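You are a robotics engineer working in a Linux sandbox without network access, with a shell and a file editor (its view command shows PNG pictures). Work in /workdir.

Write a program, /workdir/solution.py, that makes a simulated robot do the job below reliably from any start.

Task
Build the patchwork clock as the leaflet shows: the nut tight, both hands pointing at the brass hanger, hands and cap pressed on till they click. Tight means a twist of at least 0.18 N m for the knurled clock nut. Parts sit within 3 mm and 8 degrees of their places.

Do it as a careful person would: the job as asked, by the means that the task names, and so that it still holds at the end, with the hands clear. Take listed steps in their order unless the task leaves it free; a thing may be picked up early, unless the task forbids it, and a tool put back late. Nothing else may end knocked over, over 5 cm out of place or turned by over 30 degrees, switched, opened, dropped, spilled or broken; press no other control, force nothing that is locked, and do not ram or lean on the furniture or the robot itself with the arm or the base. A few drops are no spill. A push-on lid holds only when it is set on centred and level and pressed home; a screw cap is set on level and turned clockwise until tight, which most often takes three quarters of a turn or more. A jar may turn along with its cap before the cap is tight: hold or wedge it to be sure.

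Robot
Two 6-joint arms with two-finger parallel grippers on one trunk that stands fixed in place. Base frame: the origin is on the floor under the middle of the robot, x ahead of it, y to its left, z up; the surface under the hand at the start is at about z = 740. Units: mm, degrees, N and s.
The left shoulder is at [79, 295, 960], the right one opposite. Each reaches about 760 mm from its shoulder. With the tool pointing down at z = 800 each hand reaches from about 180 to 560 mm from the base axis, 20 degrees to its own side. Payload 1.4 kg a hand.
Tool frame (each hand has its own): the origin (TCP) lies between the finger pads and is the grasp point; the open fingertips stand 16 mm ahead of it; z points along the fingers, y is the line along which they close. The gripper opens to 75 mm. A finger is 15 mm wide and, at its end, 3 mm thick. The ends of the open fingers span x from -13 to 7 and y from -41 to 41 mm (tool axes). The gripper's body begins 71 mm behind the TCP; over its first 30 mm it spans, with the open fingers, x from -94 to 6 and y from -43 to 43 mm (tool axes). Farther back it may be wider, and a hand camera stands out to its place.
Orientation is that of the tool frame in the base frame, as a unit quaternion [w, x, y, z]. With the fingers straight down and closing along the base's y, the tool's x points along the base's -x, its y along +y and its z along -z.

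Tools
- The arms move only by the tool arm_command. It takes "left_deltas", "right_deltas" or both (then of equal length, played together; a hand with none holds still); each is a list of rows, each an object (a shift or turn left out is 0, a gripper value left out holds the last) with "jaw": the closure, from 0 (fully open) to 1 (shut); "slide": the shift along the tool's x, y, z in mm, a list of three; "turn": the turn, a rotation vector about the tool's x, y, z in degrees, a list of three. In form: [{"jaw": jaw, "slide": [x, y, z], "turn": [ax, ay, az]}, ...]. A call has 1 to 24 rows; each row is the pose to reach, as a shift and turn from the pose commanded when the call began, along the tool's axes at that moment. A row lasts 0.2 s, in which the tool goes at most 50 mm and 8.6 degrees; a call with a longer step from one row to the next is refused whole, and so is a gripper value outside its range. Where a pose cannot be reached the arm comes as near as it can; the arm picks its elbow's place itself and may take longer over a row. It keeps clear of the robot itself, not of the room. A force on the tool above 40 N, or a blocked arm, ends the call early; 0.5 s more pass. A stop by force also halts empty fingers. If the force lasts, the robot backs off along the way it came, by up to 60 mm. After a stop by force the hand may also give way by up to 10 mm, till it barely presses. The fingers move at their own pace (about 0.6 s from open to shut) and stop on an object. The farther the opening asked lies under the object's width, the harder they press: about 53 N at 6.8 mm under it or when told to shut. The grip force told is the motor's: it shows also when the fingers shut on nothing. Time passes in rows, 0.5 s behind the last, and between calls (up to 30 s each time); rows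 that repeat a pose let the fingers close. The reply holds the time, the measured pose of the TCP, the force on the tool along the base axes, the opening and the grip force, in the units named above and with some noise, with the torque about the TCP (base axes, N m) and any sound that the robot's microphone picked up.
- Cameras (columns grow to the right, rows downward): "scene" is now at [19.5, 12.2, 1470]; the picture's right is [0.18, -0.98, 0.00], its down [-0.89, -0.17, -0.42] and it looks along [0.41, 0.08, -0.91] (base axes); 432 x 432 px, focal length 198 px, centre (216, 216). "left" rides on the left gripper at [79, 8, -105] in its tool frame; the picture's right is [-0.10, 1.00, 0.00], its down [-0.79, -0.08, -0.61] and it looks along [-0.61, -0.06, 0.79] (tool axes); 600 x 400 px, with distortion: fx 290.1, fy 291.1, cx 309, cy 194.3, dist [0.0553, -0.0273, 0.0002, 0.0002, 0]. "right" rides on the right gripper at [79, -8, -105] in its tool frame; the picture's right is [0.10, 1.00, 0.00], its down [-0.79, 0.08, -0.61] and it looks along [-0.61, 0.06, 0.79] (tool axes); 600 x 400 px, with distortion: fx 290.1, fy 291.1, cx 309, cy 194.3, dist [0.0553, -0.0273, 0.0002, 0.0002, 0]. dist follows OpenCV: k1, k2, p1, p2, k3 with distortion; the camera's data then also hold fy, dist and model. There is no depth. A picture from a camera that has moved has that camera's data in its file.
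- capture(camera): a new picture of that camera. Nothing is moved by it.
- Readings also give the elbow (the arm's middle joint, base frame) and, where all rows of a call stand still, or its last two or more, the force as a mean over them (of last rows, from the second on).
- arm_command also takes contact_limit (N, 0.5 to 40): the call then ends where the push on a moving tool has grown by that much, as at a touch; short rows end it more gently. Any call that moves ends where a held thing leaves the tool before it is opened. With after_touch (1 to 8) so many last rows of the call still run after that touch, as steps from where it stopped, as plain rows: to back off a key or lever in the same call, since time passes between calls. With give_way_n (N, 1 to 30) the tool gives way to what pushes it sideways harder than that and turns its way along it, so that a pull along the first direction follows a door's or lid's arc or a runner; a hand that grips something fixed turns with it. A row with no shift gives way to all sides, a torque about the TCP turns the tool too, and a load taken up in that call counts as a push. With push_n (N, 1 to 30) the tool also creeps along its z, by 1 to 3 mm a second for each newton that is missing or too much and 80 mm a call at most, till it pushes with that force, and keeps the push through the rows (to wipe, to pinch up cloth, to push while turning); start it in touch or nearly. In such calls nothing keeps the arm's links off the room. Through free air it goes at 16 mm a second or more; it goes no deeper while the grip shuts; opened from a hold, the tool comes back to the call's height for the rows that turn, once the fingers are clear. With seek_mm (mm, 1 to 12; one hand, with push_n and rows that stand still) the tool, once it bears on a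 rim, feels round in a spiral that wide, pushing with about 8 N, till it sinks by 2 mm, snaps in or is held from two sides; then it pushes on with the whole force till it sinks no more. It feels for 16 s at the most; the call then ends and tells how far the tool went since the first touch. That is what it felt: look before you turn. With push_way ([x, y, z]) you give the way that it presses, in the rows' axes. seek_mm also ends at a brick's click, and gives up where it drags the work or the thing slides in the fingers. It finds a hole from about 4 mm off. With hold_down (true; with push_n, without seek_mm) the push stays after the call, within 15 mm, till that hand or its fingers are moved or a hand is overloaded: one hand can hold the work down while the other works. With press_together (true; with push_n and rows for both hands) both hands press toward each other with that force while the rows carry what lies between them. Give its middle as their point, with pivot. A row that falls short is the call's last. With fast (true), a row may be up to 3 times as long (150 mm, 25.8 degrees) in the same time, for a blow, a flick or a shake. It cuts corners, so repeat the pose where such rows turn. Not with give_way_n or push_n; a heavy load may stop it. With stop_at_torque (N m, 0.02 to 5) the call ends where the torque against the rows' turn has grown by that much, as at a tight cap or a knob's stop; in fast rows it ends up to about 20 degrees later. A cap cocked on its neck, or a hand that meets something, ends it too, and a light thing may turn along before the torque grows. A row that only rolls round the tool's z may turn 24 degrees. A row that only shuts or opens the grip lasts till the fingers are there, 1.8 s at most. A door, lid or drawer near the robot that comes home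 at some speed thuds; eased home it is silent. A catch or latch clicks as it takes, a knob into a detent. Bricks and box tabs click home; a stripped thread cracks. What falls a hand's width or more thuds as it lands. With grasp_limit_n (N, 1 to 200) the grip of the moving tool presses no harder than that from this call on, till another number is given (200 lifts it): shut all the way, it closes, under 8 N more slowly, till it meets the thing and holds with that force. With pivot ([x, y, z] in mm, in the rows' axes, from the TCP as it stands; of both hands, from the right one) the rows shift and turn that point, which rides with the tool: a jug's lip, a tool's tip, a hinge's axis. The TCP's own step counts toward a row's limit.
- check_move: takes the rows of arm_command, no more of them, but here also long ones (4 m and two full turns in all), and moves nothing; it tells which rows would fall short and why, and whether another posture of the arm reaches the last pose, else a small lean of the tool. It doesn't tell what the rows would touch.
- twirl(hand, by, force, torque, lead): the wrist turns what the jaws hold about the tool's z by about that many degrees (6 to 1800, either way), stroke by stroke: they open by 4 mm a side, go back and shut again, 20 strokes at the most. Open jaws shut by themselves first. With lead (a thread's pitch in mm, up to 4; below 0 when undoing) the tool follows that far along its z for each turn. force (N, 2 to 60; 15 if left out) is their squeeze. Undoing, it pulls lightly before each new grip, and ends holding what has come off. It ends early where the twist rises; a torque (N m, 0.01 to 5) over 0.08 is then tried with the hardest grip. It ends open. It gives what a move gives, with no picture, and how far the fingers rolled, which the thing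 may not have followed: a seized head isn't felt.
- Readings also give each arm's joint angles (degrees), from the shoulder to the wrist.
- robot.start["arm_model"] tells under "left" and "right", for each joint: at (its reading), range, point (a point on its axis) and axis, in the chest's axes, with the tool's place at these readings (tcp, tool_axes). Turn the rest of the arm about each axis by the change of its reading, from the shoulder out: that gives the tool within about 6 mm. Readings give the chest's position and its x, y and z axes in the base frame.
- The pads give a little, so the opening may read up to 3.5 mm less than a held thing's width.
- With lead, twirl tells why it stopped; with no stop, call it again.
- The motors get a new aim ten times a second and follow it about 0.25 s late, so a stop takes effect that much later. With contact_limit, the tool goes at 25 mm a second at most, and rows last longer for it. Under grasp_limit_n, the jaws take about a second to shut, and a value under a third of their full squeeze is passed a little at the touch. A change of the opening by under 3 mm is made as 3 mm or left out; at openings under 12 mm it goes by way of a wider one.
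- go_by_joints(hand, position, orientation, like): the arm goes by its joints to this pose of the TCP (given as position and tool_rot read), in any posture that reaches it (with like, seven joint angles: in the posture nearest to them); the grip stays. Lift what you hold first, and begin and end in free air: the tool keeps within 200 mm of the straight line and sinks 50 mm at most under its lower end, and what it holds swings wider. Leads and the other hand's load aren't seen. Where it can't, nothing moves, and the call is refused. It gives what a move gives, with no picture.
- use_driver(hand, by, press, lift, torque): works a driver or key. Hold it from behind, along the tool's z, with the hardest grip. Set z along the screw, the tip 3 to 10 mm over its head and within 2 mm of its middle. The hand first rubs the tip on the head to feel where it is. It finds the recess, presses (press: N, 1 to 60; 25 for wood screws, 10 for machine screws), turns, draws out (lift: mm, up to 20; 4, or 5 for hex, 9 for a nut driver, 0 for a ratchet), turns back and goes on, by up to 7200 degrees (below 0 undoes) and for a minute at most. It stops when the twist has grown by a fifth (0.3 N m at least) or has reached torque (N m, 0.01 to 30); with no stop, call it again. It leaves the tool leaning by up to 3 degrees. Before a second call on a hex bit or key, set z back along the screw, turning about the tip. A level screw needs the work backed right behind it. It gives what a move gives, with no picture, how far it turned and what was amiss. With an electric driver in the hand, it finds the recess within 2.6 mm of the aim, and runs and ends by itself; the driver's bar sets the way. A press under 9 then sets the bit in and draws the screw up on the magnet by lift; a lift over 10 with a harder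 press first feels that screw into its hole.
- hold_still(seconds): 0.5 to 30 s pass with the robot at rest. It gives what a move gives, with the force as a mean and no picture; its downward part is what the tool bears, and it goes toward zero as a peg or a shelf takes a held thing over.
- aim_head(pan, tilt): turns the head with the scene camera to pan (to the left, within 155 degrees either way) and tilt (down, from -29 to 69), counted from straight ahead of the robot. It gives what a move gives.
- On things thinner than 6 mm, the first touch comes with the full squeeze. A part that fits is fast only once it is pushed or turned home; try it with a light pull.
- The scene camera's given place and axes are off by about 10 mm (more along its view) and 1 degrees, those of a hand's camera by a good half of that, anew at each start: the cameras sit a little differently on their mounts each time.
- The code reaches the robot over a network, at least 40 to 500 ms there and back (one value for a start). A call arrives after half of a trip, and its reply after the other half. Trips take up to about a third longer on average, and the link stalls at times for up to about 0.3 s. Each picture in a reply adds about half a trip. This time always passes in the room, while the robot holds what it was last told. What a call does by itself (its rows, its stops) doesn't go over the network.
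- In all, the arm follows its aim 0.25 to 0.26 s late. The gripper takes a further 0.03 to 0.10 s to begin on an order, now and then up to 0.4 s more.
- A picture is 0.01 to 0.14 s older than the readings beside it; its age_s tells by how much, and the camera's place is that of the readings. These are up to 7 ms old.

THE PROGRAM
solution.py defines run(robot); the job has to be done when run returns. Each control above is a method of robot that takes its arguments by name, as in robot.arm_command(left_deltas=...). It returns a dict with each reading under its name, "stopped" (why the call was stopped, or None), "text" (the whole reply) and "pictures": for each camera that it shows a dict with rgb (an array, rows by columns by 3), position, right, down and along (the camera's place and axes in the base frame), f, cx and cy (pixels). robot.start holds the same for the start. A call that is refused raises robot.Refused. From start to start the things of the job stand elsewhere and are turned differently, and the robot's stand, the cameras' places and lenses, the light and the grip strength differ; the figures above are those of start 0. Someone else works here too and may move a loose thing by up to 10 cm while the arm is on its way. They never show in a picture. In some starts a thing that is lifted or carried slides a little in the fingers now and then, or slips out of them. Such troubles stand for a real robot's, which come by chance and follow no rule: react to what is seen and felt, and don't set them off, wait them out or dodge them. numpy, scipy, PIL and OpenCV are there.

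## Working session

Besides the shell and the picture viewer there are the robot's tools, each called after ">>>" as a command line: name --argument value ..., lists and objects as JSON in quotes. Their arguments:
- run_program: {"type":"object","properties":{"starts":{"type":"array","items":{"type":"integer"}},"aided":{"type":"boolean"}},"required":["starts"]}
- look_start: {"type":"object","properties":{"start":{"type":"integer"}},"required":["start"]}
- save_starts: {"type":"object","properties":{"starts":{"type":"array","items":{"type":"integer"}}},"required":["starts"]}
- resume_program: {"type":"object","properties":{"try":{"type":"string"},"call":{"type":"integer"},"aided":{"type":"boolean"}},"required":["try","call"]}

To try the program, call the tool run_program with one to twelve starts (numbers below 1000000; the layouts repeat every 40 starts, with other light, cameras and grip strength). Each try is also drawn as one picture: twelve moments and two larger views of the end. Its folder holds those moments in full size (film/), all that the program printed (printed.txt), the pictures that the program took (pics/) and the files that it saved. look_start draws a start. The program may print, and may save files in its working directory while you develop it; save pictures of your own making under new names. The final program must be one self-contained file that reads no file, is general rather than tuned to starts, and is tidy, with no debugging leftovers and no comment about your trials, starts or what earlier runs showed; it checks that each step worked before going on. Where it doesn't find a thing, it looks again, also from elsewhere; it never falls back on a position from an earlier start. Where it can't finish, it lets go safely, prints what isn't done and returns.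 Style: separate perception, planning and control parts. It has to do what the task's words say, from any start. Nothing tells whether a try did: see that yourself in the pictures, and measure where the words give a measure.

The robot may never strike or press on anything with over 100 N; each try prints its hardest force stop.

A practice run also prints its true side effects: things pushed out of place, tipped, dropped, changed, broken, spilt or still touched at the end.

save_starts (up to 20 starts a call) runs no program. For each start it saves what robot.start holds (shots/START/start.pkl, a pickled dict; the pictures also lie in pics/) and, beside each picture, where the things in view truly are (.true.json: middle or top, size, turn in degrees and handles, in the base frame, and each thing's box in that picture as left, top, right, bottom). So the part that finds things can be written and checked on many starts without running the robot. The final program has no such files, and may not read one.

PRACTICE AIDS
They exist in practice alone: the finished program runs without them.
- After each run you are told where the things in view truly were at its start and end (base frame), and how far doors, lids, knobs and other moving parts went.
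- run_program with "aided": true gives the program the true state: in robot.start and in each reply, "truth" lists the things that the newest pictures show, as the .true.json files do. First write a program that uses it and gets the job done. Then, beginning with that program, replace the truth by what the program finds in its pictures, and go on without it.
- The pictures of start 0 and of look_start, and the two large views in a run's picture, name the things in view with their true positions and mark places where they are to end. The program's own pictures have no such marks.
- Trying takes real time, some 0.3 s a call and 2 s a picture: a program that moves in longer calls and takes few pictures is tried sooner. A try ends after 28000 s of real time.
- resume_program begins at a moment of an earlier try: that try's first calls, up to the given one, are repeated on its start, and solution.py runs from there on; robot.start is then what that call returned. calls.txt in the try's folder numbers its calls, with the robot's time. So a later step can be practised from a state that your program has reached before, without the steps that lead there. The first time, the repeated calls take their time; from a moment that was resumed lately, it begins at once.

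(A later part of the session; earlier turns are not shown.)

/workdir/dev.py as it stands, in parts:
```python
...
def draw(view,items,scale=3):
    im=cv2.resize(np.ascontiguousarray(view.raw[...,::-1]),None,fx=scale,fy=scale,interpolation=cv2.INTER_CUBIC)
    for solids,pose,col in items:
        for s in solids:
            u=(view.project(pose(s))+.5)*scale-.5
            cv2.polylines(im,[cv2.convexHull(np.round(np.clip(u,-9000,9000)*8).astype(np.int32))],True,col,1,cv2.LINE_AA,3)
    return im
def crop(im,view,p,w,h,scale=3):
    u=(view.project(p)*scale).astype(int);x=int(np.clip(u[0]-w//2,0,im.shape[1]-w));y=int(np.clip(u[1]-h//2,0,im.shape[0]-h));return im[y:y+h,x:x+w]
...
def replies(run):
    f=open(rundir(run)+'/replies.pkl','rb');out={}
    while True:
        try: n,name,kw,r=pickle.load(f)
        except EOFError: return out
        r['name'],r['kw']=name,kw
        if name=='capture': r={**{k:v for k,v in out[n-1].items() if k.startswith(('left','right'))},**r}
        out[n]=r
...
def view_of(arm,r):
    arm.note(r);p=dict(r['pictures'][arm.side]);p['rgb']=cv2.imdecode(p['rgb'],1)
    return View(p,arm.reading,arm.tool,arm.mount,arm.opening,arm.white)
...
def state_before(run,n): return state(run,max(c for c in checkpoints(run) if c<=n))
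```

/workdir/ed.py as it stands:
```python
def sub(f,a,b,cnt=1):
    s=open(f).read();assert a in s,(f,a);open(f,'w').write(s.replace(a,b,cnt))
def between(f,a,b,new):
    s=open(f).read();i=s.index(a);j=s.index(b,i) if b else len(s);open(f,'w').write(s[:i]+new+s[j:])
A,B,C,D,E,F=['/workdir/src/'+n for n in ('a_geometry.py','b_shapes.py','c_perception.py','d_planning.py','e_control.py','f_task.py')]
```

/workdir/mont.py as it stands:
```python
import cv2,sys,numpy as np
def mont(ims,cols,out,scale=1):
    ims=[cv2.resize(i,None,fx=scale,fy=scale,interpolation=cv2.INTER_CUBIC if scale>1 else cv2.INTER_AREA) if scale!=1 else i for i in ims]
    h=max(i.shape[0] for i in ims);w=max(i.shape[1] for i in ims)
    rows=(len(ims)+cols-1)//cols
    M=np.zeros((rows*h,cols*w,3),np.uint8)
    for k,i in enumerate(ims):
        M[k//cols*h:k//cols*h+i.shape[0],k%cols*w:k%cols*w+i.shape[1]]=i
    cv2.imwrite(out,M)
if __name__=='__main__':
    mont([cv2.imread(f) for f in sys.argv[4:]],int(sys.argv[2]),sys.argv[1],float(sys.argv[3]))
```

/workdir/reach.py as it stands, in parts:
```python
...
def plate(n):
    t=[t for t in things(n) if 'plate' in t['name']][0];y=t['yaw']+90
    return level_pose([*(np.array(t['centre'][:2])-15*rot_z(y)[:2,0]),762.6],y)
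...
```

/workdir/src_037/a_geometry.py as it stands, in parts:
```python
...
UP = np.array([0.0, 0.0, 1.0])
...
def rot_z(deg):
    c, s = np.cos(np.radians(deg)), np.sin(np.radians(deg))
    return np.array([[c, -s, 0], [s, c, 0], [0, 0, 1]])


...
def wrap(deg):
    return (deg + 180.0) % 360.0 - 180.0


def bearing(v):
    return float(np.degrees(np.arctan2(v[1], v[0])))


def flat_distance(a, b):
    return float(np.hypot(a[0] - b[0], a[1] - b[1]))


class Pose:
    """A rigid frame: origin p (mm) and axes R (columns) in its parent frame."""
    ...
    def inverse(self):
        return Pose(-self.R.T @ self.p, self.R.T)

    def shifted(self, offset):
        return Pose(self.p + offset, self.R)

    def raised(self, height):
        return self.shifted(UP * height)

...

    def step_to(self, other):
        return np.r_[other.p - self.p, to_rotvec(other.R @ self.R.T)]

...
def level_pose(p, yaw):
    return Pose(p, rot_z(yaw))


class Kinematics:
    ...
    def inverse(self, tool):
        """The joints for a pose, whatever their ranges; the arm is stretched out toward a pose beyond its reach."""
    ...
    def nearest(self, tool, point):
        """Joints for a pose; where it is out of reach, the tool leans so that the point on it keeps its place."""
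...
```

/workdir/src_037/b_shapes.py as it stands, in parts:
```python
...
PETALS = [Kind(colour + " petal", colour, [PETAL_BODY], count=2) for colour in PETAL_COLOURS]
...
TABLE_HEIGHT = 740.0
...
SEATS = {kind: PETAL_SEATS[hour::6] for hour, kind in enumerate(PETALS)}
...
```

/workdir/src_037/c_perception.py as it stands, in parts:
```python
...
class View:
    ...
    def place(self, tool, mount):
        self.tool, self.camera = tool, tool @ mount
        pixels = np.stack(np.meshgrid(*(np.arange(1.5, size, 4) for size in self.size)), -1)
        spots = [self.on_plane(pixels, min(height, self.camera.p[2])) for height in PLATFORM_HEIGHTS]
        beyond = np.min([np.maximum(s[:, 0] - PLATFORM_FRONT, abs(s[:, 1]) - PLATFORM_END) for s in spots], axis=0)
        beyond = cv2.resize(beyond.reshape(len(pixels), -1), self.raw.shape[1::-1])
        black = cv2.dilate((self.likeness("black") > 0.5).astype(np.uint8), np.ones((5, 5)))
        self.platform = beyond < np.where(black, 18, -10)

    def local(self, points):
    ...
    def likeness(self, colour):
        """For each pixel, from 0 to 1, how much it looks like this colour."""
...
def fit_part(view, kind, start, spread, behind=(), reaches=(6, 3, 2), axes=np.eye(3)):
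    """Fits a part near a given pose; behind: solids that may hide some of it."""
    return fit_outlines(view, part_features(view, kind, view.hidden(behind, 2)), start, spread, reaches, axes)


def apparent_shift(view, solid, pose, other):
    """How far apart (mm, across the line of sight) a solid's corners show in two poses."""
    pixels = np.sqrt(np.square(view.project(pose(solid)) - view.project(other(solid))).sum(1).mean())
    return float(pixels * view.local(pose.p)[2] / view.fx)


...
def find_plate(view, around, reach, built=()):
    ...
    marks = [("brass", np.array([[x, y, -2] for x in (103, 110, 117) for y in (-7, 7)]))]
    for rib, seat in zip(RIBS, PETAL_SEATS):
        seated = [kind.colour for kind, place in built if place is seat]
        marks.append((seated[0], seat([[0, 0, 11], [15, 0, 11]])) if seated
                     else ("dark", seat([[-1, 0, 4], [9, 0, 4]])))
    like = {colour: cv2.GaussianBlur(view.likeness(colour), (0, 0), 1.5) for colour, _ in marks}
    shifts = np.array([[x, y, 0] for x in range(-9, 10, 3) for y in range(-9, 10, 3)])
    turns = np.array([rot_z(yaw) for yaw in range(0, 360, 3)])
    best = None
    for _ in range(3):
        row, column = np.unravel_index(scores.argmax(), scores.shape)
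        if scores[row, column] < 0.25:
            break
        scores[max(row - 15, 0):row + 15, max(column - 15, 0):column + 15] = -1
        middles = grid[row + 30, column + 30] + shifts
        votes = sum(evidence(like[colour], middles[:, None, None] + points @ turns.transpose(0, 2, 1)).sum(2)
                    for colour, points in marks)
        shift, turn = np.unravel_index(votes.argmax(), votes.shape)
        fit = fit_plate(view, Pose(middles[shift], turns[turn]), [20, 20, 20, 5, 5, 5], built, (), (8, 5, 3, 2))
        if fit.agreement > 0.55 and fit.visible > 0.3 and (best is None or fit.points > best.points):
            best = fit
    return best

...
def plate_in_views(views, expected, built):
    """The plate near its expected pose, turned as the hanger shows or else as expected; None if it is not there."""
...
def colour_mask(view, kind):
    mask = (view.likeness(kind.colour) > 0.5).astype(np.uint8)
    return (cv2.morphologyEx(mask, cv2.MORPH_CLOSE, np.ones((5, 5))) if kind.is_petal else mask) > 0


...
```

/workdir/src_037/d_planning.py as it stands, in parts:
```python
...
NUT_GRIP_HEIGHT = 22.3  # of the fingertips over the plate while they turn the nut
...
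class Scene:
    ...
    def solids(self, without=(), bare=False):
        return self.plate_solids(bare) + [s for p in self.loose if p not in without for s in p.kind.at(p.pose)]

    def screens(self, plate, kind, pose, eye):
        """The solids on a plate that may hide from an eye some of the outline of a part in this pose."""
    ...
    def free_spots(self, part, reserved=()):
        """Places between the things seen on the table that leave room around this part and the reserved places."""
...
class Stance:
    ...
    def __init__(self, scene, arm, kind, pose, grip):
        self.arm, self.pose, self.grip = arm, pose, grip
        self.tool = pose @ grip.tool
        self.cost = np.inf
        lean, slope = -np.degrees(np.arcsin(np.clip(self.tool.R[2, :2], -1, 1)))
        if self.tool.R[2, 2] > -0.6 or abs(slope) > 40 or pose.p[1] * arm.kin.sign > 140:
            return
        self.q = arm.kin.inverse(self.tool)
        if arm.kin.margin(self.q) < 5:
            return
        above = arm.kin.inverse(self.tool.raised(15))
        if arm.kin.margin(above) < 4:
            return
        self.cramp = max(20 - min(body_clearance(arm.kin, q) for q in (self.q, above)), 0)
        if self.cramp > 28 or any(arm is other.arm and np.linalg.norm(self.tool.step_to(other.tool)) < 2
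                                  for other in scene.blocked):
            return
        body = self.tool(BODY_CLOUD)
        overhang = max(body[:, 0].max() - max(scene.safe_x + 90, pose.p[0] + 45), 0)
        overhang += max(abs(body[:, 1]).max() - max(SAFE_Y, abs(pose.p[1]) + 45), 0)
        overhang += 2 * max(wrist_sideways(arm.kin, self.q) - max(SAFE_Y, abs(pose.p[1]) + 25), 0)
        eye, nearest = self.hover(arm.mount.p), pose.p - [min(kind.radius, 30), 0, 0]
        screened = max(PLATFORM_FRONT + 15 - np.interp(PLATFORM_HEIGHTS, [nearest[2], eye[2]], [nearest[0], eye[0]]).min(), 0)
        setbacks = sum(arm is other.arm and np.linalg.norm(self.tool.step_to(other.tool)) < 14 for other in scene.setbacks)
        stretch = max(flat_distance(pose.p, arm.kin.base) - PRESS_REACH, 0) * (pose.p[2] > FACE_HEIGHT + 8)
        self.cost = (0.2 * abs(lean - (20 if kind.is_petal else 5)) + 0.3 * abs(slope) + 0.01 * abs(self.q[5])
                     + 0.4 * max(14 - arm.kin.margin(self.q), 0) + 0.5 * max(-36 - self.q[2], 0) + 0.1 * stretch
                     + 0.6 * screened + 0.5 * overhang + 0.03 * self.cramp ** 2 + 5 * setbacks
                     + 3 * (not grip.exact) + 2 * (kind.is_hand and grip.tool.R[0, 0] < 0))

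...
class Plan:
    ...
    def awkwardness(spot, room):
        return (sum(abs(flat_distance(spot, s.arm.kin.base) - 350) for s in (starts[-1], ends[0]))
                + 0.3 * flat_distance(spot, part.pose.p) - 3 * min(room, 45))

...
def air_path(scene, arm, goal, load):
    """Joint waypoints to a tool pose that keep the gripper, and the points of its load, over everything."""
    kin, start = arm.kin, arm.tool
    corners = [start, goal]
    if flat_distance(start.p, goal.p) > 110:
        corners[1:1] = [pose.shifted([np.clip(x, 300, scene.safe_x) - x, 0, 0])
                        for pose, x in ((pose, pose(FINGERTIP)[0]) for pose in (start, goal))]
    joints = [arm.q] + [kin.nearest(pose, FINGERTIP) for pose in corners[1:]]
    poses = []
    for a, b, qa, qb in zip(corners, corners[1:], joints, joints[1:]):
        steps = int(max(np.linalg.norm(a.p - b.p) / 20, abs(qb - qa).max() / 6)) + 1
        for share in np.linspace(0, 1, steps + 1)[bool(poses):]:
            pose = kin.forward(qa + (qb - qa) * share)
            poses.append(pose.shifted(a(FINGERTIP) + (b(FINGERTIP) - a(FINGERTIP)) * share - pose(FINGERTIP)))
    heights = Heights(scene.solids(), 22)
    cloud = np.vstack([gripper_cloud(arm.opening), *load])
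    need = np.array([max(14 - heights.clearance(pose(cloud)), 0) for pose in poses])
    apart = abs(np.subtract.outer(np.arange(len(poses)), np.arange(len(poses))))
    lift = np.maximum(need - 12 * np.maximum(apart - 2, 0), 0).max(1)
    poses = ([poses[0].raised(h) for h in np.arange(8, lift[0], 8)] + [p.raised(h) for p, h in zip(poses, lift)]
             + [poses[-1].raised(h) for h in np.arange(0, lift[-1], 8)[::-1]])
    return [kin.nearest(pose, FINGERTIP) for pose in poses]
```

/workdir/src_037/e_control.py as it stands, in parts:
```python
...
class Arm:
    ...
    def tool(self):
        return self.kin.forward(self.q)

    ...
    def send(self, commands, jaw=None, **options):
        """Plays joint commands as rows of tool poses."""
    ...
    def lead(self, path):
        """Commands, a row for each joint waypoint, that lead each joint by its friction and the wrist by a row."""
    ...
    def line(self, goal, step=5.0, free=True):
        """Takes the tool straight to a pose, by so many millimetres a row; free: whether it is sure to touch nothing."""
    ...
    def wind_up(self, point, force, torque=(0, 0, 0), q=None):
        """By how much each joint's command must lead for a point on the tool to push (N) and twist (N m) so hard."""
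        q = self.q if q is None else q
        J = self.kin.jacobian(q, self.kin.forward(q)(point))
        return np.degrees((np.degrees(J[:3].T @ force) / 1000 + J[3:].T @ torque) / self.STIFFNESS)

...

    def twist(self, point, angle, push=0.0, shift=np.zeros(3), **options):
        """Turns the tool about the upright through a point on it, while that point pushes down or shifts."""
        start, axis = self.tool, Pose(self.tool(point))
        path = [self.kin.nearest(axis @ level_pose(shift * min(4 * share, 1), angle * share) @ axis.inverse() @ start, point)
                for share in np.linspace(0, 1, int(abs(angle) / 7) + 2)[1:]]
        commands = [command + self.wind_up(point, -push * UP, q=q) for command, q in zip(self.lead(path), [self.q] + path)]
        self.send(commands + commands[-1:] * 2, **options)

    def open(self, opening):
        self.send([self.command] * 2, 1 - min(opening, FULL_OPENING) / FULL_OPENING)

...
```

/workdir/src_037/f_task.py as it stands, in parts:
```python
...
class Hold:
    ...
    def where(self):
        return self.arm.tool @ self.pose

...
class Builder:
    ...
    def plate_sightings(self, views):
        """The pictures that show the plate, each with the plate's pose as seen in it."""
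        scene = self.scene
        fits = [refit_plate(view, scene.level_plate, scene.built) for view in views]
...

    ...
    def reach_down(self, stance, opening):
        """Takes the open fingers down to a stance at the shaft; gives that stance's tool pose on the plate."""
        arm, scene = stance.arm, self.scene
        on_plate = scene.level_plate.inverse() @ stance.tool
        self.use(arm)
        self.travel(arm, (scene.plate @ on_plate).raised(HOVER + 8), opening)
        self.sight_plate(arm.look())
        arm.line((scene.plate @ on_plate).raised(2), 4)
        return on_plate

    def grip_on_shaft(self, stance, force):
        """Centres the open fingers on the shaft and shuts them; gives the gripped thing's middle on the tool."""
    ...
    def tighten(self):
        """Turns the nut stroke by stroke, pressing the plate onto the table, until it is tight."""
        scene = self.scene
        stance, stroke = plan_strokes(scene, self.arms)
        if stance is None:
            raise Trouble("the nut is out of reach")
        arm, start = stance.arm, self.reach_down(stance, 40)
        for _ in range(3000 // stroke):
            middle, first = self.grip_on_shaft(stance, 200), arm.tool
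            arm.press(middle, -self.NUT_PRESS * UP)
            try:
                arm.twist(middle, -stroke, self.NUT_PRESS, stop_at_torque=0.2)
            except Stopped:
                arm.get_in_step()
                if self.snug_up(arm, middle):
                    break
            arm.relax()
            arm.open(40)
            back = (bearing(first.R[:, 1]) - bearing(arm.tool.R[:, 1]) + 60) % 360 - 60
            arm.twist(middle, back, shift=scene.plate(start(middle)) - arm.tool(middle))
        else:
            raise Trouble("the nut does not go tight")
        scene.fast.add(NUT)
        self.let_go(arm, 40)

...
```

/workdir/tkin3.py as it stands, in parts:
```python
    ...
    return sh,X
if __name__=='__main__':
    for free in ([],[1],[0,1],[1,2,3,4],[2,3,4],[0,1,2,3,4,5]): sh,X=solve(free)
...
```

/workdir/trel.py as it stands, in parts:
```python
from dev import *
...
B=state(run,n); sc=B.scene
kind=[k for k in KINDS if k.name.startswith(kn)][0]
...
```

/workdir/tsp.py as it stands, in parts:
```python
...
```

```bash
cd /workdir && cat > e4.py <<'E'
from ed import *
sub(A,'''    def step_to(self, other):''','''    def swung(self, point, angle):
        """Turned about the upright through one of its own points."""
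        return Pose(self(point), rot_z(angle) @ self.R) @ Pose(-np.asarray(point, float))

    def step_to(self, other):''')
between(E,'    def twist(self','    def open(self','''    def twist(self, point, angle, push=0.0, end=None, **options):
        """Turns the tool about the upright through a point on it, which pushes down; end: the pose to arrive in."""
        end = end or self.tool.swung(point, angle)
        path = [self.kin.nearest(end.swung(point, -left), point)
                for left in np.linspace(angle, 0, int(abs(angle) / 7) + 2)[1:]]
        commands = [command + self.wind_up(point, -push * UP, q=q)
                    for command, q in zip(self.lead(path), [self.q] + path)]
        self.send(commands + commands[-1:] * 2, **options)

''')
sub(F,'''            middle, first = self.grip_on_shaft(stance, 200), arm.tool
''','''            middle = self.grip_on_shaft(stance, 200)
''')
sub(F,'''            back = (bearing(first.R[:, 1]) - bearing(arm.tool.R[:, 1]) + 60) % 360 - 60
            arm.twist(middle, back, shift=scene.plate(start(middle)) - arm.tool(middle))
''','''            start = start.shifted(scene.plate(UP * NUT_GRIP_HEIGHT) - start(middle))
            arm.twist(middle, (bearing(start.R[:, 1]) - bearing(arm.tool.R[:, 1]) + 60) % 360 - 60, end=start)
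''')
sub(F,'''        arm, start = stance.arm, self.reach_down(stance, 40)
''','''        arm, start = stance.arm, stance.tool
        self.reach_down(stance, 40)
''')
sub(F,'''        """Takes the open fingers down to a stance at the shaft; gives that stance's tool pose on the plate."""''','''        """Takes the open fingers down to a stance at the shaft."""''')
sub(F,'''        arm.line((scene.plate @ on_plate).raised(2), 4)
        return on_plate
''','''        arm.line((scene.plate @ on_plate).raised(2), 4)
''')
# platform mask
sub(C,'''        black = cv2.dilate((self.likeness("black") > 0.5).astype(np.uint8), np.ones((5, 5)))
        self.platform = beyond < np.where(black, 18, -10)
''','''        patches = cv2.connectedComponents(((self.likeness("black") > 0.5) & (beyond < 18)).astype(np.uint8))[1]
        joined = np.isin(patches, patches[beyond < -10]) & (patches > 0)
        self.platform = (beyond < -10) | (cv2.dilate(joined.astype(np.uint8), np.ones((5, 5))) > 0)
''')
# relay limits
sub(D,'''        if self.tool.R[2, 2] > -0.6 or abs(slope) > 40 or pose.p[1] * arm.kin.sign > 140:
''','''        across = max(pose.p[1] * arm.kin.sign - 120, 0)
        if self.tool.R[2, 2] > -0.6 or abs(slope) > 40 or across > 50:
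''')
sub(D,'''                     + 0.6 * screened + 0.5 * overhang + 0.03 * self.cramp ** 2 + 5 * setbacks
''','''                     + 0.6 * screened + 0.5 * overhang + 0.1 * across + 0.03 * self.cramp ** 2 + 5 * setbacks
''')
sub(D,'''    best = None
    for count, (spot, _) in enumerate(sorted(scene.free_spots(part), key=lambda s: awkwardness(*s))[:150]):
        if best and count > 10:
            break
        poses = [level_pose(spot, yaw) for yaw in range(0, 360, 20)]
''','''    best = None
    for count, (spot, _) in enumerate(sorted(scene.free_spots(part), key=lambda s: awkwardness(*s))[:150]):
        if best and count > 10:
            break
        poses = [level_pose(spot, yaw) for yaw in range(0, 360, 20) if flat_distance(spot, part.pose.p) > 15
                 or abs(wrap(yaw - part.pose.yaw)) > 25 and not kind.is_round]
''')
sub(D,'''    if flat_distance(start.p, goal.p) > 110:
''','''    if flat_distance(start.p, goal.p) > 110 or min(start.p[0], goal.p[0]) < 235:
''')
E
PYTHONPATH=. python e4.py; grep -n "twist(" src/*.py hooks.py; python tsp.py 037_start2 816,825,848,857 hour; python trel.py 037_start15 197 red | tail -9;  python trel.py 037_start5 1026 min
```

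```text
src/e_control.py:292:    def twist(self, point, angle, push=0.0, end=None, **options):
src/f_task.py:481:            arm.twist(hold.pose.p, -skew, 2)
src/f_task.py:484:            arm.twist(hold.pose.p, -40, 8)
src/f_task.py:563:        arm.twist(middle, -scene.skews[kind], 2)
src/f_task.py:573:            arm.twist(middle, -7, self.NUT_PRESS)
src/f_task.py:590:                arm.twist(middle, -stroke, self.NUT_PRESS, stop_at_torque=0.2)
src/f_task.py:598:            arm.twist(middle, (bearing(start.R[:, 1]) - bearing(arm.tool.R[:, 1]) + 60) % 360 - 60, end=start)
816 tool [ 203.45 -267.    800.35] q [-1.06 23.38 44.53 47.02  7.77 17.27] [(array([ 192.77, -264.89,  740.  ]), 92)] []
  blob 200 [ 179.12 -139.24  746.2 ] share 0.09 ov 0.10 ag 0.06 n 8 vis 0.82 [ 179.73 -139.64  740.  ] 84
  blob 25 [ 178.76 -157.27  746.2 ] share 0.01 ov 0.01 ag 0.14 n 17 vis 0.82 [ 186.24 -147.75  740.  ] 58
  blob 2352 [ 191.3  -254.32  746.2 ] share 1.41 ov 0.71 ag 0.90 n 105 vis 0.84 [ 194.36 -268.57  739.97] 92
825 tool [ 201.62 -267.36  801.65] q [18.4  24.77 42.1  49.34 -2.23 -6.15] [(array([ 193.18, -267.97,  740.  ]), 93)] []
  blob 1439 [ 191.36 -265.34  746.2 ] share 0.88 ov 0.66 ag 0.88 n 80 vis 0.67 [ 193.83 -269.43  739.98] 92
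  blob 149 [ 188.83 -228.8   746.2 ] share 0.09 ov 0.14 ag 0.00 n 0 vis 0.44 [ 188.12 -229.67  740.  ] 68
  blob 1389 [ 180.19 -105.61  746.2 ] share 0.90 ov 0.23 ag 0.22 n 16 vis 0.61 [186.42 -40.96 740.  ] -98
848 tool [ 193.42 -268.47  801.13] q [ 8.93 23.58 44.26 48.31  2.58  5.44] [(array([ 192.66, -267.86,  740.  ]), 93)] []
  blob 145 [ 160.31 -198.73  746.2 ] share 0.08 ov 0.19 ag 0.17 n 9 vis 0.37 [ 159.33 -204.04  740.  ] 97
  blob 1780 [ 190.42 -257.4   746.2 ] share 1.11 ov 0.67 ag 0.86 n 83 vis 0.71 [ 193.85 -268.81  739.97] 92
  blob 168 [ 178.59 -199.15  746.2 ] share 0.10 ov 0.08 ag 0.14 n 16 vis 0.82 [ 185.43 -201.22  740.  ] 99
  blob 19 [ 177.52 -184.64  746.2 ] share 0.01 ov 0.02 ag 0.00 n 0 vis 0.81 [ 177.32 -174.9   740.  ] 94
  blob 22 [ 178.11 -157.21  746.2 ] share 0.01 ov 0.01 ag 0.14 n 16 vis 0.81 [ 186.   -146.86  740.  ] 104
  blob 822 [ 179.67 -113.47  746.2 ] share 0.46 ov 0.32 ag 0.24 n 22 vis 0.67 [186.35 -86.56 740.  ] -98
857 tool [ 203.07 -269.17  801.07] q [-1.48 23.59 44.25 47.51  7.56 16.44] [(array([ 193.16, -268.02,  740.  ]), 93)] []
  blob 282 [ 179.15 -139.77  746.2 ] share 0.13 ov 0.12 ag 0.10 n 12 vis 0.82 [ 180.49 -141.3   740.  ] 85
  blob 2326 [ 191.13 -253.98  746.2 ] share 1.40 ov 0.71 ag 0.92 n 108 vis 0.84 [ 194.06 -268.21  739.97] 92
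   pair ('left lean 30 ex True span 58.9 cost 12.1 q [ 23.  45.   8.   9.   8. -12.]', 'left lean 30 ex True span 58.9 cost 2.7 q [-15.  33.  21.  26. -28.  66.]')
   relay (array([430., 380., 740.]), -80.00000000000003, 'left lean 35 ex False span 36.3 cost 7.0 q [ 16.  66. -35.  64.  35. -99.]', 'left lean 35 ex False span 36.3 cost 6.8 q [ -0.  36.  23.  28.  35. -84.]', np.float64(15.15195160612485)) 0.422121524810791
PART [ 308.44 -140.8   740.  ] 86 ['right lean 20 ex True span 58.9 cost 0.9 q [ 38.  24.  41.  26. -19.  88.]', 'right lean 20 ex True span 58.9 cost 1.1 q [  30.   25.   38.   31.   20. -100.]', 'right lean 15 ex True span 58.9 cost 1.9 q [ 35.  24.  41.  25. -14.  85.]']
  SEAT [540.32 162.1  763.5 ] 7 ['left lean 20 ex True span 58.9 cost 0.7 q [-14.  55. -21.  50. -19.  69.]', 'left lean 15 ex True span 58.9 cost 1.7 q [-16.  57. -25.  54. -14.  68.]', 'left lean 25 ex True span 58.9 cost 1.7 q [-13.  54. -18.  47. -24.  70.]']
   pair ('left lean 20 ex True span 58.9 cost 2.2 q [-62.  53. -13.  30.   3. -12.]', 'left lean 20 ex True span 58.9 cost 0.7 q [-14.  55. -21.  50. -19.  69.]')
   relay (array([ 310., -120.,  740.]), 40.0, 'right lean 20 ex True span 58.9 cost 0.9 q [ 38.  24.  41.  26. -19.  88.]', 'right lean 20 ex True span 58.9 cost 0.9 q [ 41.  26.  37.  28. -19.  91.]', np.float64(3.392157082229259)) 0.2641265392303467
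  SEAT [433.77 152.29 763.5 ] 7 ['left lean 20 ex True span 58.9 cost 0.6 q [-20.  34.  16.  32. -18.  64.]', 'left lean 15 ex True span 58.9 cost 1.6 q [-22.  36.  13.  35. -14.  62.]', 'left lean 25 ex True span 58.9 cost 1.7 q [-18.  33.  18.  29. -23.  65.]']
   pair ('right lean 35 ex True span 58.9 cost 4.3 q [ 47.  27.  39.  30. -34.  99.]', 'right lean 35 ex True span 58.9 cost 7.8 q [ 46.  66. -38.  39.  26. -43.]')
   relay (array([ 310., -120.,  740.]), -160.00000000000003, 'right lean 20 ex True span 58.9 cost 0.9 q [ 38.  24.  41.  26. -19.  88.]', 'right lean 20 ex True span 58.9 cost 0.8 q [ 33.  24.  40.  22.  20. -76.]', np.float64(3.090129710757053)) 0.26459670066833496
plate [391.93  61.78 764.39] 9.835018506423285 spread [[ 651.42  427.87]
 [ 264.13  460.57]
 [ 262.52 -463.19]
 [ 465.35 -452.22]
 [ 611.03 -420.72]
 [ 634.18 -100.03]]
  cap [ 611.03 -420.72  740.  ] 0
  minute hand [ 308.76 -141.84  740.  ] -140
PART [ 308.76 -141.84  740.  ] 145 ['right lean 5 ex True span 18.0 cost 0.1 q [34. 30. 33. 23.  1. -6.]', 'right lean 5 ex True span 18.0 cost 0.1 q [32. 30. 33. 23. -0. 12.]', 'right lean 5 ex True span 18.0 cost 0.2 q [ 35.  30.  33.  23.   3. -24.]']
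  SEAT [391.93  61.78 801.5 ] 70 ['left lean 5 ex True span 18.0 cost 4.1 q [-33.  46. -12.  52.   1. -23.]', 'left lean 5 ex True span 18.0 cost 4.3 q [-32.  45. -10.  52.   3. -41.]', 'left lean 5 ex True span 18.0 cost 4.5 q [-31.  44.  -8.  53.   4. -61.]']
   pair ('left lean 5 ex True span 18.0 cost 9.2 q [-62.  70. -44.  65.  -6.  98.]', 'left lean 5 ex True span 18.0 cost 4.1 q [-33.  46. -12.  52.   1. -23.]')
   relay (array([ 310., -140.,  740.]), 180.0, 'right lean 5 ex True span 18.0 cost 0.2 q [ 35.  30.  33.  23.   3. -24.]', 'right lean 5 ex True span 18.0 cost 0.1 q [32. 31. 32. 23. -0. 12.]', np.float64(26.512288871611098)) 0.2407388687133789
```

```bash
cd /workdir && for s in 1 2 3 4 5 7 8 9 10 11 12; do echo == $s; W=200 ./lg 037_start$s "TROUBLE" | grep -v "torque grew"; done
```

```text
== 1
[171 404s] TROUBLE in sight_part the yellow petal has moved
[754 1645s] TROUBLE in grip_on_shaft the fingers missed their hold at the shaft
== 2
[816 1732s] TROUBLE in sight_part the hour hand is no longer there
[825 1751s] TROUBLE in sight_part the hour hand is no longer there
[826 1753s] TROUBLE in travel the right arm stopped: stopped in row 3 (right hand: the arm was blocked (arm near the robots body; the commanded pose is now the measured one
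[848 1808s] TROUBLE in sight_part the hour hand is no longer there
[857 1826s] TROUBLE in sight_part the hour hand is no longer there
[866 1844s] TROUBLE in sight_part the hour hand is no longer there
[867 1846s] TROUBLE in travel the right arm stopped: stopped in row 3 (right hand: the arm was blocked (arm near the robots body; the commanded pose is now the measured one
[889 1899s] TROUBLE in sight_part the hour hand is no longer there
[898 1921s] TROUBLE in sight_part the hour hand is no longer there
== 3
[577 1185s] TROUBLE in sight_part the pink petal is no longer there
[888 1850s] TROUBLE in poise something is in the way of the left hand
== 4
[841 1793s] TROUBLE in poise something is in the way of the left hand
== 5
[639 1491s] TROUBLE in poise something is in the way of the left hand
[882 2078s] TROUBLE in poise something is in the way of the left hand
== 7
[416 892s] TROUBLE in poise something is in the way of the right hand
[496 1069s] TROUBLE in sight_part the purple petal has moved
[509 1094s] TROUBLE in measure the purple petal does not show in the fingers
[512 1102s] TROUBLE in travel the left arm stopped: stopped in row 11 (left hand: the held thing left the tool; the commanded pose is now the measured one
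[547 1178s] TROUBLE in poise something is in the way of the left hand
[581 1258s] TROUBLE in poise something is in the way of the left hand
[633 1378s] TROUBLE in sight_part the purple petal has moved
[689 1489s] TROUBLE in sight_part the pink petal is no longer there
[976 2111s] TROUBLE in poise something is in the way of the left hand
== 8
[465 993s] TROUBLE in measure the purple petal does not show in the fingers
[906 1937s] TROUBLE in poise something is in the way of the left hand
== 9
[633 1306s] TROUBLE in sight_part the pink petal has moved
[633 1306s] TROUBLE in carry the pink petal is out of reach
[741 1560s] TROUBLE in sight_part the nut has moved
[1074 2258s] TROUBLE in sight_part the cap has moved
[1090 2291s] TROUBLE in poise something is in the way of the right hand
== 10
[185 423s] TROUBLE in sight_part the yellow petal has moved
[882 1859s] TROUBLE in poise something is in the way of the left hand
== 11
[173 401s] TROUBLE in sight_part the yellow petal has moved
[422 925s] TROUBLE in measure the blue petal does not show in the fingers
[860 1857s] TROUBLE in poise something is in the way of the left hand
== 12
[393 882s] TROUBLE in poise something is in the way of the left hand
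[424 965s] TROUBLE in pick the fingers missed the blue petal
[593 1333s] TROUBLE in sight_part the pink petal is no longer there
[757 1684s] TROUBLE in fit_petal the pink petal does not go onto its rib
[792 1775s] TROUBLE in sight_part the pink petal is no longer there
[819 1843s] TROUBLE in poise something is in the way of the right hand
[863 1953s] TROUBLE in sight_part the pink petal is no longer there
[1006 2267s] TROUBLE in pick the left arm stopped: stopped in row 9 (left hand: the held thing left the tool; the commanded pose is now the measured one
[1205 2727s] TROUBLE in poise something is in the way of the left hand
```

```bash
cd /workdir && python tsp.py 037_start3 577 pink; python tsp.py 037_start7 689 pink; python tsp.py 037_start12 593,792,863 pink; cat zoom.py; python zoom.py 037_start3:577 037_start7:689 037_start12:593,792,863
```

```text
577 tool [ 682.12 -187.35  799.39] q [  8.6   68.32 -39.34  17.75   9.4   -9.34] [(array([ 682.48, -187.92,  740.  ]), 136)] [([601.0, -134.0, 746.0], 141.0), ([441.0, 203.0, 770.0], 121.0)]
  blob 4579 [ 614.67 -147.58  752.  ] share 0.44 ov 0.77 ag 0.34 n 22 vis 0.31 [ 611.01 -150.01  739.76] 69
  blob 37 [754.35  97.36 752.  ] share 0.04 ov 0.06 ag 0.22 n 8 vis 1.00 [770.66 139.4  741.49] 66
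  blob 28 [925.28 439.77 752.  ] share 0.11 ov 0.14 ag 0.00 n 0 vis 1.00 [958.13 505.61 739.89] 67
689 tool [ 551.19 -180.55  802.88] q [ 10.34  44.59  -0.74  15.55  16.22 -24.25] [(array([ 556.26, -175.67,  740.  ]), 129), (array([252.54, 430.79, 740.  ]), -50)] [([557.0, -175.0, 746.0], 129.0), ([255.0, 430.0, 746.0], -51.0)]
  blob 2185 [ 541.33 -168.75  752.  ] share 0.35 ov 0.42 ag 0.22 n 23 vis 1.00 [ 542.55 -168.47  739.01] 41
  blob 1166 [ 558.51 -185.55  752.  ] share 0.20 ov 0.26 ag 0.04 n 4 vis 1.00 [ 564.77 -178.67  740.11] 22
  blob 272 [ 570.03 -197.71  752.  ] share 0.05 ov 0.06 ag 0.12 n 14 vis 1.00 [ 567.61 -198.72  739.75] 29
  blob 25 [668.14 381.19 752.  ] share 0.09 ov 0.14 ag 0.00 n 0 vis 0.71 [681.29 424.43 739.87] 36
593 tool [326.51 365.2  805.61] q [ 11.26   7.31  49.4   23.05  17.04 -56.25] [(array([507.69, -69.06, 740.  ]), -163), (array([326.19, 370.3 , 740.  ]), -21)] [([507.0, -68.0, 746.0], 197.0), ([325.0, 371.0, 746.0], -21.0)]
  blob 1959 [337.19 362.48 752.  ] share 0.35 ov 0.38 ag 0.15 n 17 vis 1.00 [335.04 358.13 739.63] 70
  blob 2023 [313.09 371.69 752.  ] share 0.35 ov 0.41 ag 0.15 n 16 vis 1.00 [313.54 374.65 740.01] 87
  blob 120 [351.62 361.73 752.  ] share 0.02 ov 0.03 ag 0.11 n 11 vis 1.00 [355.53 363.08 740.03] 56
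792 tool [344.63 -12.85 803.38] q [-48.53  24.77  32.4   -1.49  -3.29   2.83] [(array([349.07, -18.42, 740.  ]), 37)] [([350.0, 77.0, 746.0], 44.0), ([410.0, 137.0, 770.0], 206.0)]
863 tool [397.19 358.33 802.24] q [10.   10.56 53.31 -7.2   0.09  0.12] [(array([406.01, 359.72, 740.  ]), 100)] [([404.0, 360.0, 746.0], 100.0), ([410.0, 137.0, 770.0], 206.0)]
  blob 2581 [392.18 373.32 752.  ] share 0.44 ov 0.49 ag 0.24 n 27 vis 1.00 [398.9  375.16 736.03] 3
  blob 1411 [398.64 350.41 752.  ] share 0.27 ov 0.37 ag 0.09 n 8 vis 1.00 [421.73 349.77 740.53] -9
  blob 265 [404.51 334.54 752.  ] share 0.05 ov 0.06 ag 0.12 n 13 vis 1.00 [406.97 335.53 739.94] -6
  blob 77 [562.31 130.53 752.  ] share 0.05 ov 0.05 ag 0.15 n 10 vis 1.00 [570.7  125.46 738.53] -169
  blob 23 [846.05 -52.73 752.  ] share 0.06 ov 0.09 ag 0.00 n 0 vis 1.00 [887.07 -70.4  740.43] -44
  blob 21 [1097.18 -172.42  752.  ] share 0.12 ov 0.17 ag 0.10 n 2 vis 1.00 [1149.12 -207.21  740.56] -27
"""zoom.py run:call[,call] ... [-l colour] : crops round the fingers, optionally with a likeness map"""
from dev import *
args=sys.argv[1:];col=None;box=(200,90,440,290)
if '-l' in args: i=args.index('-l');col=args[i+1];del args[i:i+2]
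if '-b' in args: i=args.index('-b');box=eval(args[i+1]);del args[i:i+2]
ims=[];sc=400/(box[2]-box[0])
for a in args:
    run,ns=a.split(':');R=replies(run)
    for n in map(int,ns.split(',')):
        while not R[n].get('pictures'): n+=1
        b=state_before(run,max(n,min(checkpoints(run))));side=list(R[n]['pictures'])[0];v=view_of(b.arms[side=='right'],R[n])
        cut=lambda im:cv2.resize(np.ascontiguousarray(im[box[1]:box[3],box[0]:box[2]]),None,fx=sc,fy=sc,interpolation=cv2.INTER_CUBIC)
        im=cut((np.clip(v.rgb/1.3,0,1)**.7*255).astype(np.uint8)[...,::-1]);cv2.putText(im,f'{run[4:]} {n}',(3,14),0,.5,(0,0,255));ims.append(im)
        if col: ims.append(cut(np.dstack([(v.likeness(col)*255).astype(np.uint8)]*3)))
while len(ims)%4: ims.append(ims[0]*0)
cv2.imwrite('tmp/a.png',np.vstack([np.hstack(ims[k:k+4]) for k in range(0,len(ims),4)]))
```

View /workdir/tmp/a.png

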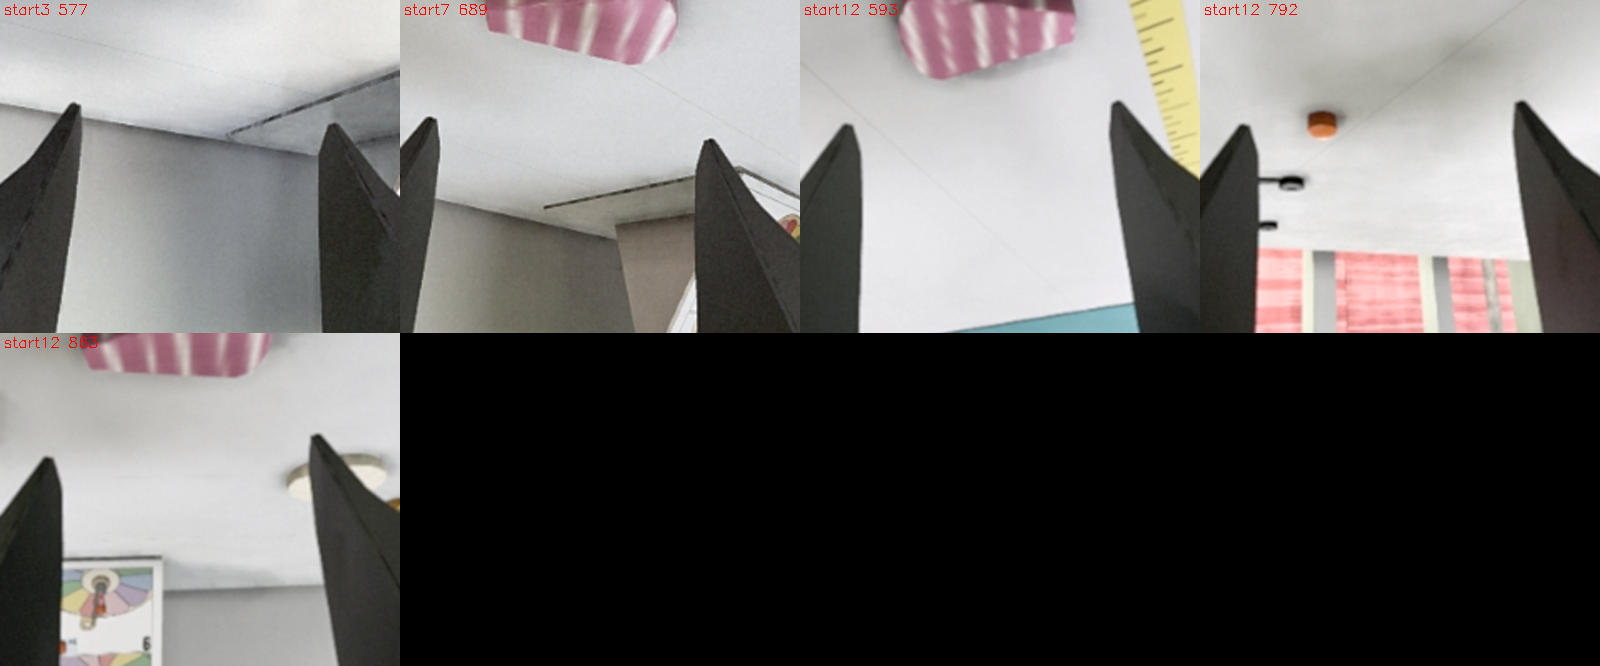

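```bash
cd /workdir && cat > e4.py <<'E'
from ed import *
between(C,'def colour_mask','def find_parts','''def colour_mask(view, kind):
    """The pixels of a part's colour, with the white stripes and dots of a petal's pattern filled in."""
    mask = (view.likeness(kind.colour) > 0.5).astype(np.uint8)
    width = int(np.clip(7 * view.fx / (view.camera.p[2] - TABLE_HEIGHT), 5, 17)) | 1 if kind.is_petal else 1
    return cv2.morphologyEx(mask, cv2.MORPH_CLOSE, np.ones((width, width))) > 0


''')
E
PYTHONPATH=. python e4.py; python tsp.py 037_start7 689 pink; python tsp.py 037_start12 593,863 pink; W=220 ./lg 037_start9 "REVIEW|SEATED|SEARCH|INSPECT|STRAYS|PLAN|TROUBLE|SWEEP" 565 670;  W=220 ./lg 037_start5 "REVIEW|SEATED|SEARCH|INSPECT|STRAYS|PLAN|TROUBLE|SWEEP" 605 670
```

```text
689 tool [ 551.19 -180.55  802.88] q [ 10.34  44.59  -0.74  15.55  16.22 -24.25] [(array([ 556.26, -175.67,  740.  ]), 129), (array([252.54, 430.79, 740.  ]), -50)] [([557.0, -175.0, 746.0], 129.0), ([255.0, 430.0, 746.0], -51.0)]
  blob 5130 [ 549.56 -178.38  752.  ] share 0.83 ov 0.91 ag 0.73 n 88 vis 1.00 [ 558.42 -173.8   740.79] 129
  blob 32 [671.14 388.59 752.  ] share 0.11 ov 0.18 ag 0.00 n 0 vis 0.72 [683.58 432.2  739.96] 34
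593 tool [326.51 365.2  805.61] q [ 11.26   7.31  49.4   23.05  17.04 -56.25] [(array([507.69, -69.06, 740.  ]), -163), (array([326.19, 370.3 , 740.  ]), -21)] [([507.0, -68.0, 746.0], 197.0), ([325.0, 371.0, 746.0], -21.0)]
  blob 4967 [325.82 366.23 752.  ] share 0.87 ov 0.95 ag 0.75 n 85 vis 1.00 [326.74 373.57 739.45] -21
863 tool [397.19 358.33 802.24] q [10.   10.56 53.31 -7.2   0.09  0.12] [(array([406.01, 359.72, 740.  ]), 100)] [([404.0, 360.0, 746.0], 100.0), ([410.0, 137.0, 770.0], 206.0)]
  blob 5296 [395.95 362.61 752.  ] share 0.97 ov 0.93 ag 0.82 n 97 vis 1.00 [407.08 360.51 739.95] 101
  blob 28 [521.67 129.04 752.  ] share 0.02 ov 0.03 ag 0.00 n 0 vis 0.45 [540.83 113.86 740.  ] 159
  blob 85 [563.76 132.2  752.  ] share 0.06 ov 0.05 ag 0.18 n 11 vis 0.88 [566.36 122.58 738.39] -162
  blob 59 [856.88 -63.49 752.  ] share 0.17 ov 0.25 ag 0.30 n 7 vis 1.00 [900.55 -88.16 741.19] -26
  blob 56 [1079.37 -156.03  752.  ] share 0.33 ov 0.41 ag 0.24 n 4 vis 1.00 [1125.97 -192.27  740.06] -14
[567 1144s] SEATED pink petal True 1 
[571 1151s] REVIEW_PLATE
[577 1162s] SEATED red petal True 3 
[577 1162s] SEATED red petal True 3 
[577 1162s] SEATED yellow petal True 3 
[577 1162s] SEATED yellow petal True 3 
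[577 1162s] SEATED green petal True 3 
[577 1162s] SEATED green petal True 3 
[577 1162s] SEATED blue petal True 3 
[577 1162s] SEATED blue petal True 3 
[577 1162s] SEATED purple petal True 3 
[577 1162s] SEATED purple petal True 3 
[577 1162s] SEATED pink petal False 3 
[577 1162s] SEATED pink petal True 3 
[577 1162s] SEARCH
[577 1162s] INSPECT
[584 1182s] STRAYS pink petal [([343.43, -22.09, 763.83], 22, -144]
[584 1182s] SEATED pink petal True 3 
[585 1184s] REVIEW_PLATE
[591 1197s] SEATED red petal True 3 
[591 1197s] SEATED red petal True 3 
[591 1197s] SEATED yellow petal True 3 
[591 1197s] SEATED yellow petal True 3 
[591 1197s] SEATED green petal True 3 
[591 1197s] SEATED green petal True 3 
[591 1197s] SEATED blue petal True 3 
[591 1197s] SEATED blue petal True 3 
[591 1197s] SEATED purple petal True 3 
[591 1197s] SEATED purple petal True 3 
[591 1197s] SEATED pink petal True 3 
[591 1197s] SEATED pink petal False 3 
[591 1197s] SEARCH
[591 1197s] INSPECT
[600 1222s] STRAYS pink petal []
[600 1222s] SWEEP
[617 1258s] STRAYS pink petal [([333.53, -21.75, 769.9 ], 37, -42, ([348.81, -33.49, 748.13], 30, -12, ([330.02, -14.12, 779.57], 37, -41]
[617 1258s] INSPECT
[627 1288s] STRAYS pink petal [([345.96, -19.07, 764.66], 13, -145]
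[627 1288s] SEATED pink petal False 3 
[627 1288s] PLAN (pink petal, left, lean, 0, exact, False, cramp 0, from, [345.96, -19.07, 764.66], to, [390., 300., 740.], RELAY, q, [-50., 42., 4., 37., -11., 78.], [-2., 44., 8., 39., -0., -2.] 0.2s
[633 1306s] TROUBLE in sight_part the pink petal has moved
[633 1306s] PLAN None 0.3s
[633 1306s] TROUBLE in carry the pink petal is out of reach
[637 1313s] REVIEW_PLATE
[646 1336s] SEATED red petal True 3 
[646 1336s] SEATED red petal True 3 
[646 1336s] SEATED yellow petal True 3 
[646 1336s] SEATED yellow petal True 3 
[646 1336s] SEATED green petal True 3 
[646 1336s] SEATED green petal True 3 
[646 1336s] SEATED blue petal True 3 
[646 1336s] SEATED blue petal True 3 
[646 1336s] SEATED purple petal True 3 
[646 1336s] SEATED purple petal True 3 
[646 1336s] SEATED pink petal True 3 
[646 1336s] SEARCH
[646 1336s] INSPECT
[657 1367s] STRAYS pink petal [([344.06, -15.45, 761.41], 17, -141]
[657 1367s] SEATED pink petal True 3 
[658 1369s] REVIEW_PLATE
[669 1398s] SEATED red petal True 3 
[669 1398s] SEATED red petal True 3 
[669 1398s] SEATED yellow petal True 3 
[669 1398s] SEATED yellow petal True 3 
[669 1398s] SEATED green petal True 3 
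[669 1398s] SEATED green petal True 3 
[669 1398s] SEATED blue petal True 3 
[669 1398s] SEATED blue petal True 3 
[669 1398s] SEATED purple petal True 3 
[669 1398s] SEATED purple petal True 3 
[669 1398s] SEATED pink petal True 3 
[669 1398s] SEATED pink petal True 3 
[606 1406s] SEATED pink petal True 1 
[610 1414s] REVIEW_PLATE
[616 1431s] SEATED red petal True 3 
[616 1431s] SEATED red petal True 3 
[616 1431s] SEATED yellow petal True 3 
[616 1431s] SEATED yellow petal True 3 
[616 1431s] SEATED green petal True 3 
[616 1431s] SEATED green petal True 3 
[616 1431s] SEATED blue petal True 3 
[616 1431s] SEATED blue petal True 3 
[616 1431s] SEATED purple petal False 3 
[616 1431s] SEATED purple petal True 3 
[616 1431s] SEATED pink petal True 3 
[616 1431s] SEATED pink petal True 3 
[616 1431s] SEARCH
[616 1431s] INSPECT
[623 1453s] STRAYS purple petal [([373.41, 8.62, 763.72], 8, -108]
[623 1453s] SEATED purple petal False 3 
[623 1453s] PLAN (purple petal, left, lean, 0, exact, False, cramp 0, from, [373.41, 8.62, 763.72], to, [410., 300., 740.], RELAY, q, [-49., 65., -37., 68., 5., 43.], [-1., 49., -1., 43., -0., -1.] 0.3s
[639 1491s] TROUBLE in poise something is in the way of the left hand
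[643 1498s] REVIEW_PLATE
[652 1522s] SEATED red petal True 3 
[652 1522s] SEATED red petal True 3 
[652 1522s] SEATED yellow petal True 3 
[652 1522s] SEATED yellow petal True 3 
[652 1522s] SEATED green petal True 3 
[652 1522s] SEATED green petal True 3 
[652 1522s] SEATED blue petal True 3 
[652 1522s] SEATED blue petal True 3 
[652 1522s] SEATED purple petal True 3 
[652 1522s] SEATED pink petal True 3 
[652 1522s] SEATED pink petal True 3 
[652 1522s] SEARCH
[652 1522s] INSPECT
[658 1541s] STRAYS purple petal [([373.52, 11.1 , 767.45], 15, -106]
[658 1541s] SEATED purple petal True 3 
[659 1545s] REVIEW_PLATE
[667 1568s] SEATED red petal True 3 
[667 1568s] SEATED red petal True 3 
[667 1568s] SEATED yellow petal True 3 
[667 1568s] SEATED yellow petal True 3 
[667 1568s] SEATED green petal True 3 
[667 1568s] SEATED green petal True 3 
[667 1568s] SEATED blue petal True 3 
[667 1568s] SEATED blue petal True 3 
[667 1568s] SEATED purple petal True 3 
[667 1568s] SEATED pink petal True 3 
[667 1568s] SEATED pink petal True 3 
[667 1568s] SEATED purple petal True 3 
[667 1568s] PLAN (medallion, left, lean, 30, exact, True, cramp 0, from, [576.3 , 312.84, 740. ], to, [390.8 , 62.63, 775.5 ], seat, q, [ 1., 55., -9., 15., -1., 1.], [-34., 30., 27., 4., -1., 1.] 0.4s
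```

```bash
cd /workdir && cat > trev.py <<'E'
from dev import *
def review(run,calls,want,show=True):
    R=replies(run); b=state_before(run,calls[0]); sc=b.scene
    ns=[n for n in range(calls[0],calls[1]+1) if R[n].get('pictures') and R[n]['name']=='capture']
    views=[view_of(b.arms[R[n]['kw']['camera']=='right'],R[n]) for n in ns]
    sc.built=[(k,s) for k in PETALS for s in SEATS[k]]
    sc.plate=plate_in_views(views,sc.plate,sc.built)
    ims=[]
    for view,plate in b.plate_sightings(views):
        items=[]
        for kind,seat in sc.built:
            if not kind.name.startswith(want): continue
            pose=plate@seat; behind=sc.screens(plate,kind,pose,view.camera.p)
            fit=fit_part(view,kind,pose,[1.5,1.5,1.5,3,3,3],behind,(8,4,2))
            print(kind.name,'ag %.2f n %d vis %.2f'%(fit.agreement,fit.points,fit.visible),'shift %.1f'%apparent_shift(view,kind.solids[0],pose,fit.pose),pose.inverse()(fit.pose.p))
            items.append((kind.solids,fit.pose,(0,255,0)))
        ims.append(crop(draw(view,items,3),view,plate.p,640,560))
        lk=cv2.resize(np.dstack([(view.likeness(want)*255).astype(np.uint8)]*3),None,fx=3,fy=3)
        ims.append(crop(lk,view,plate.p,640,560))
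    return ims
if __name__=='__main__':
    ims=review(sys.argv[1],eval(sys.argv[2]),sys.argv[3])
    cv2.imwrite('tmp/a.png',np.vstack([np.hstack(ims[0::2]),np.hstack(ims[1::2])]))
E
python trev.py 037_start9 572,577 pink
```

```text
pink petal ag 0.50 n 23 vis 0.59 shift 4.5 [-3.84 -0.74 -1.32]
pink petal ag 0.59 n 24 vis 0.59 shift 3.5 [-2.7  -0.54 -2.1 ]
pink petal ag 0.65 n 15 vis 0.55 shift 3.5 [-2.8  -0.07 -2.04]
pink petal ag 0.59 n 16 vis 0.56 shift 5.7 [-4.85  0.77 -0.17]
pink petal ag 0.78 n 28 vis 0.63 shift 3.7 [ 0.49 -0.79 -1.04]
pink petal ag 0.85 n 50 vis 0.61 shift 0.5 [-0.09  0.18 -0.14]
```

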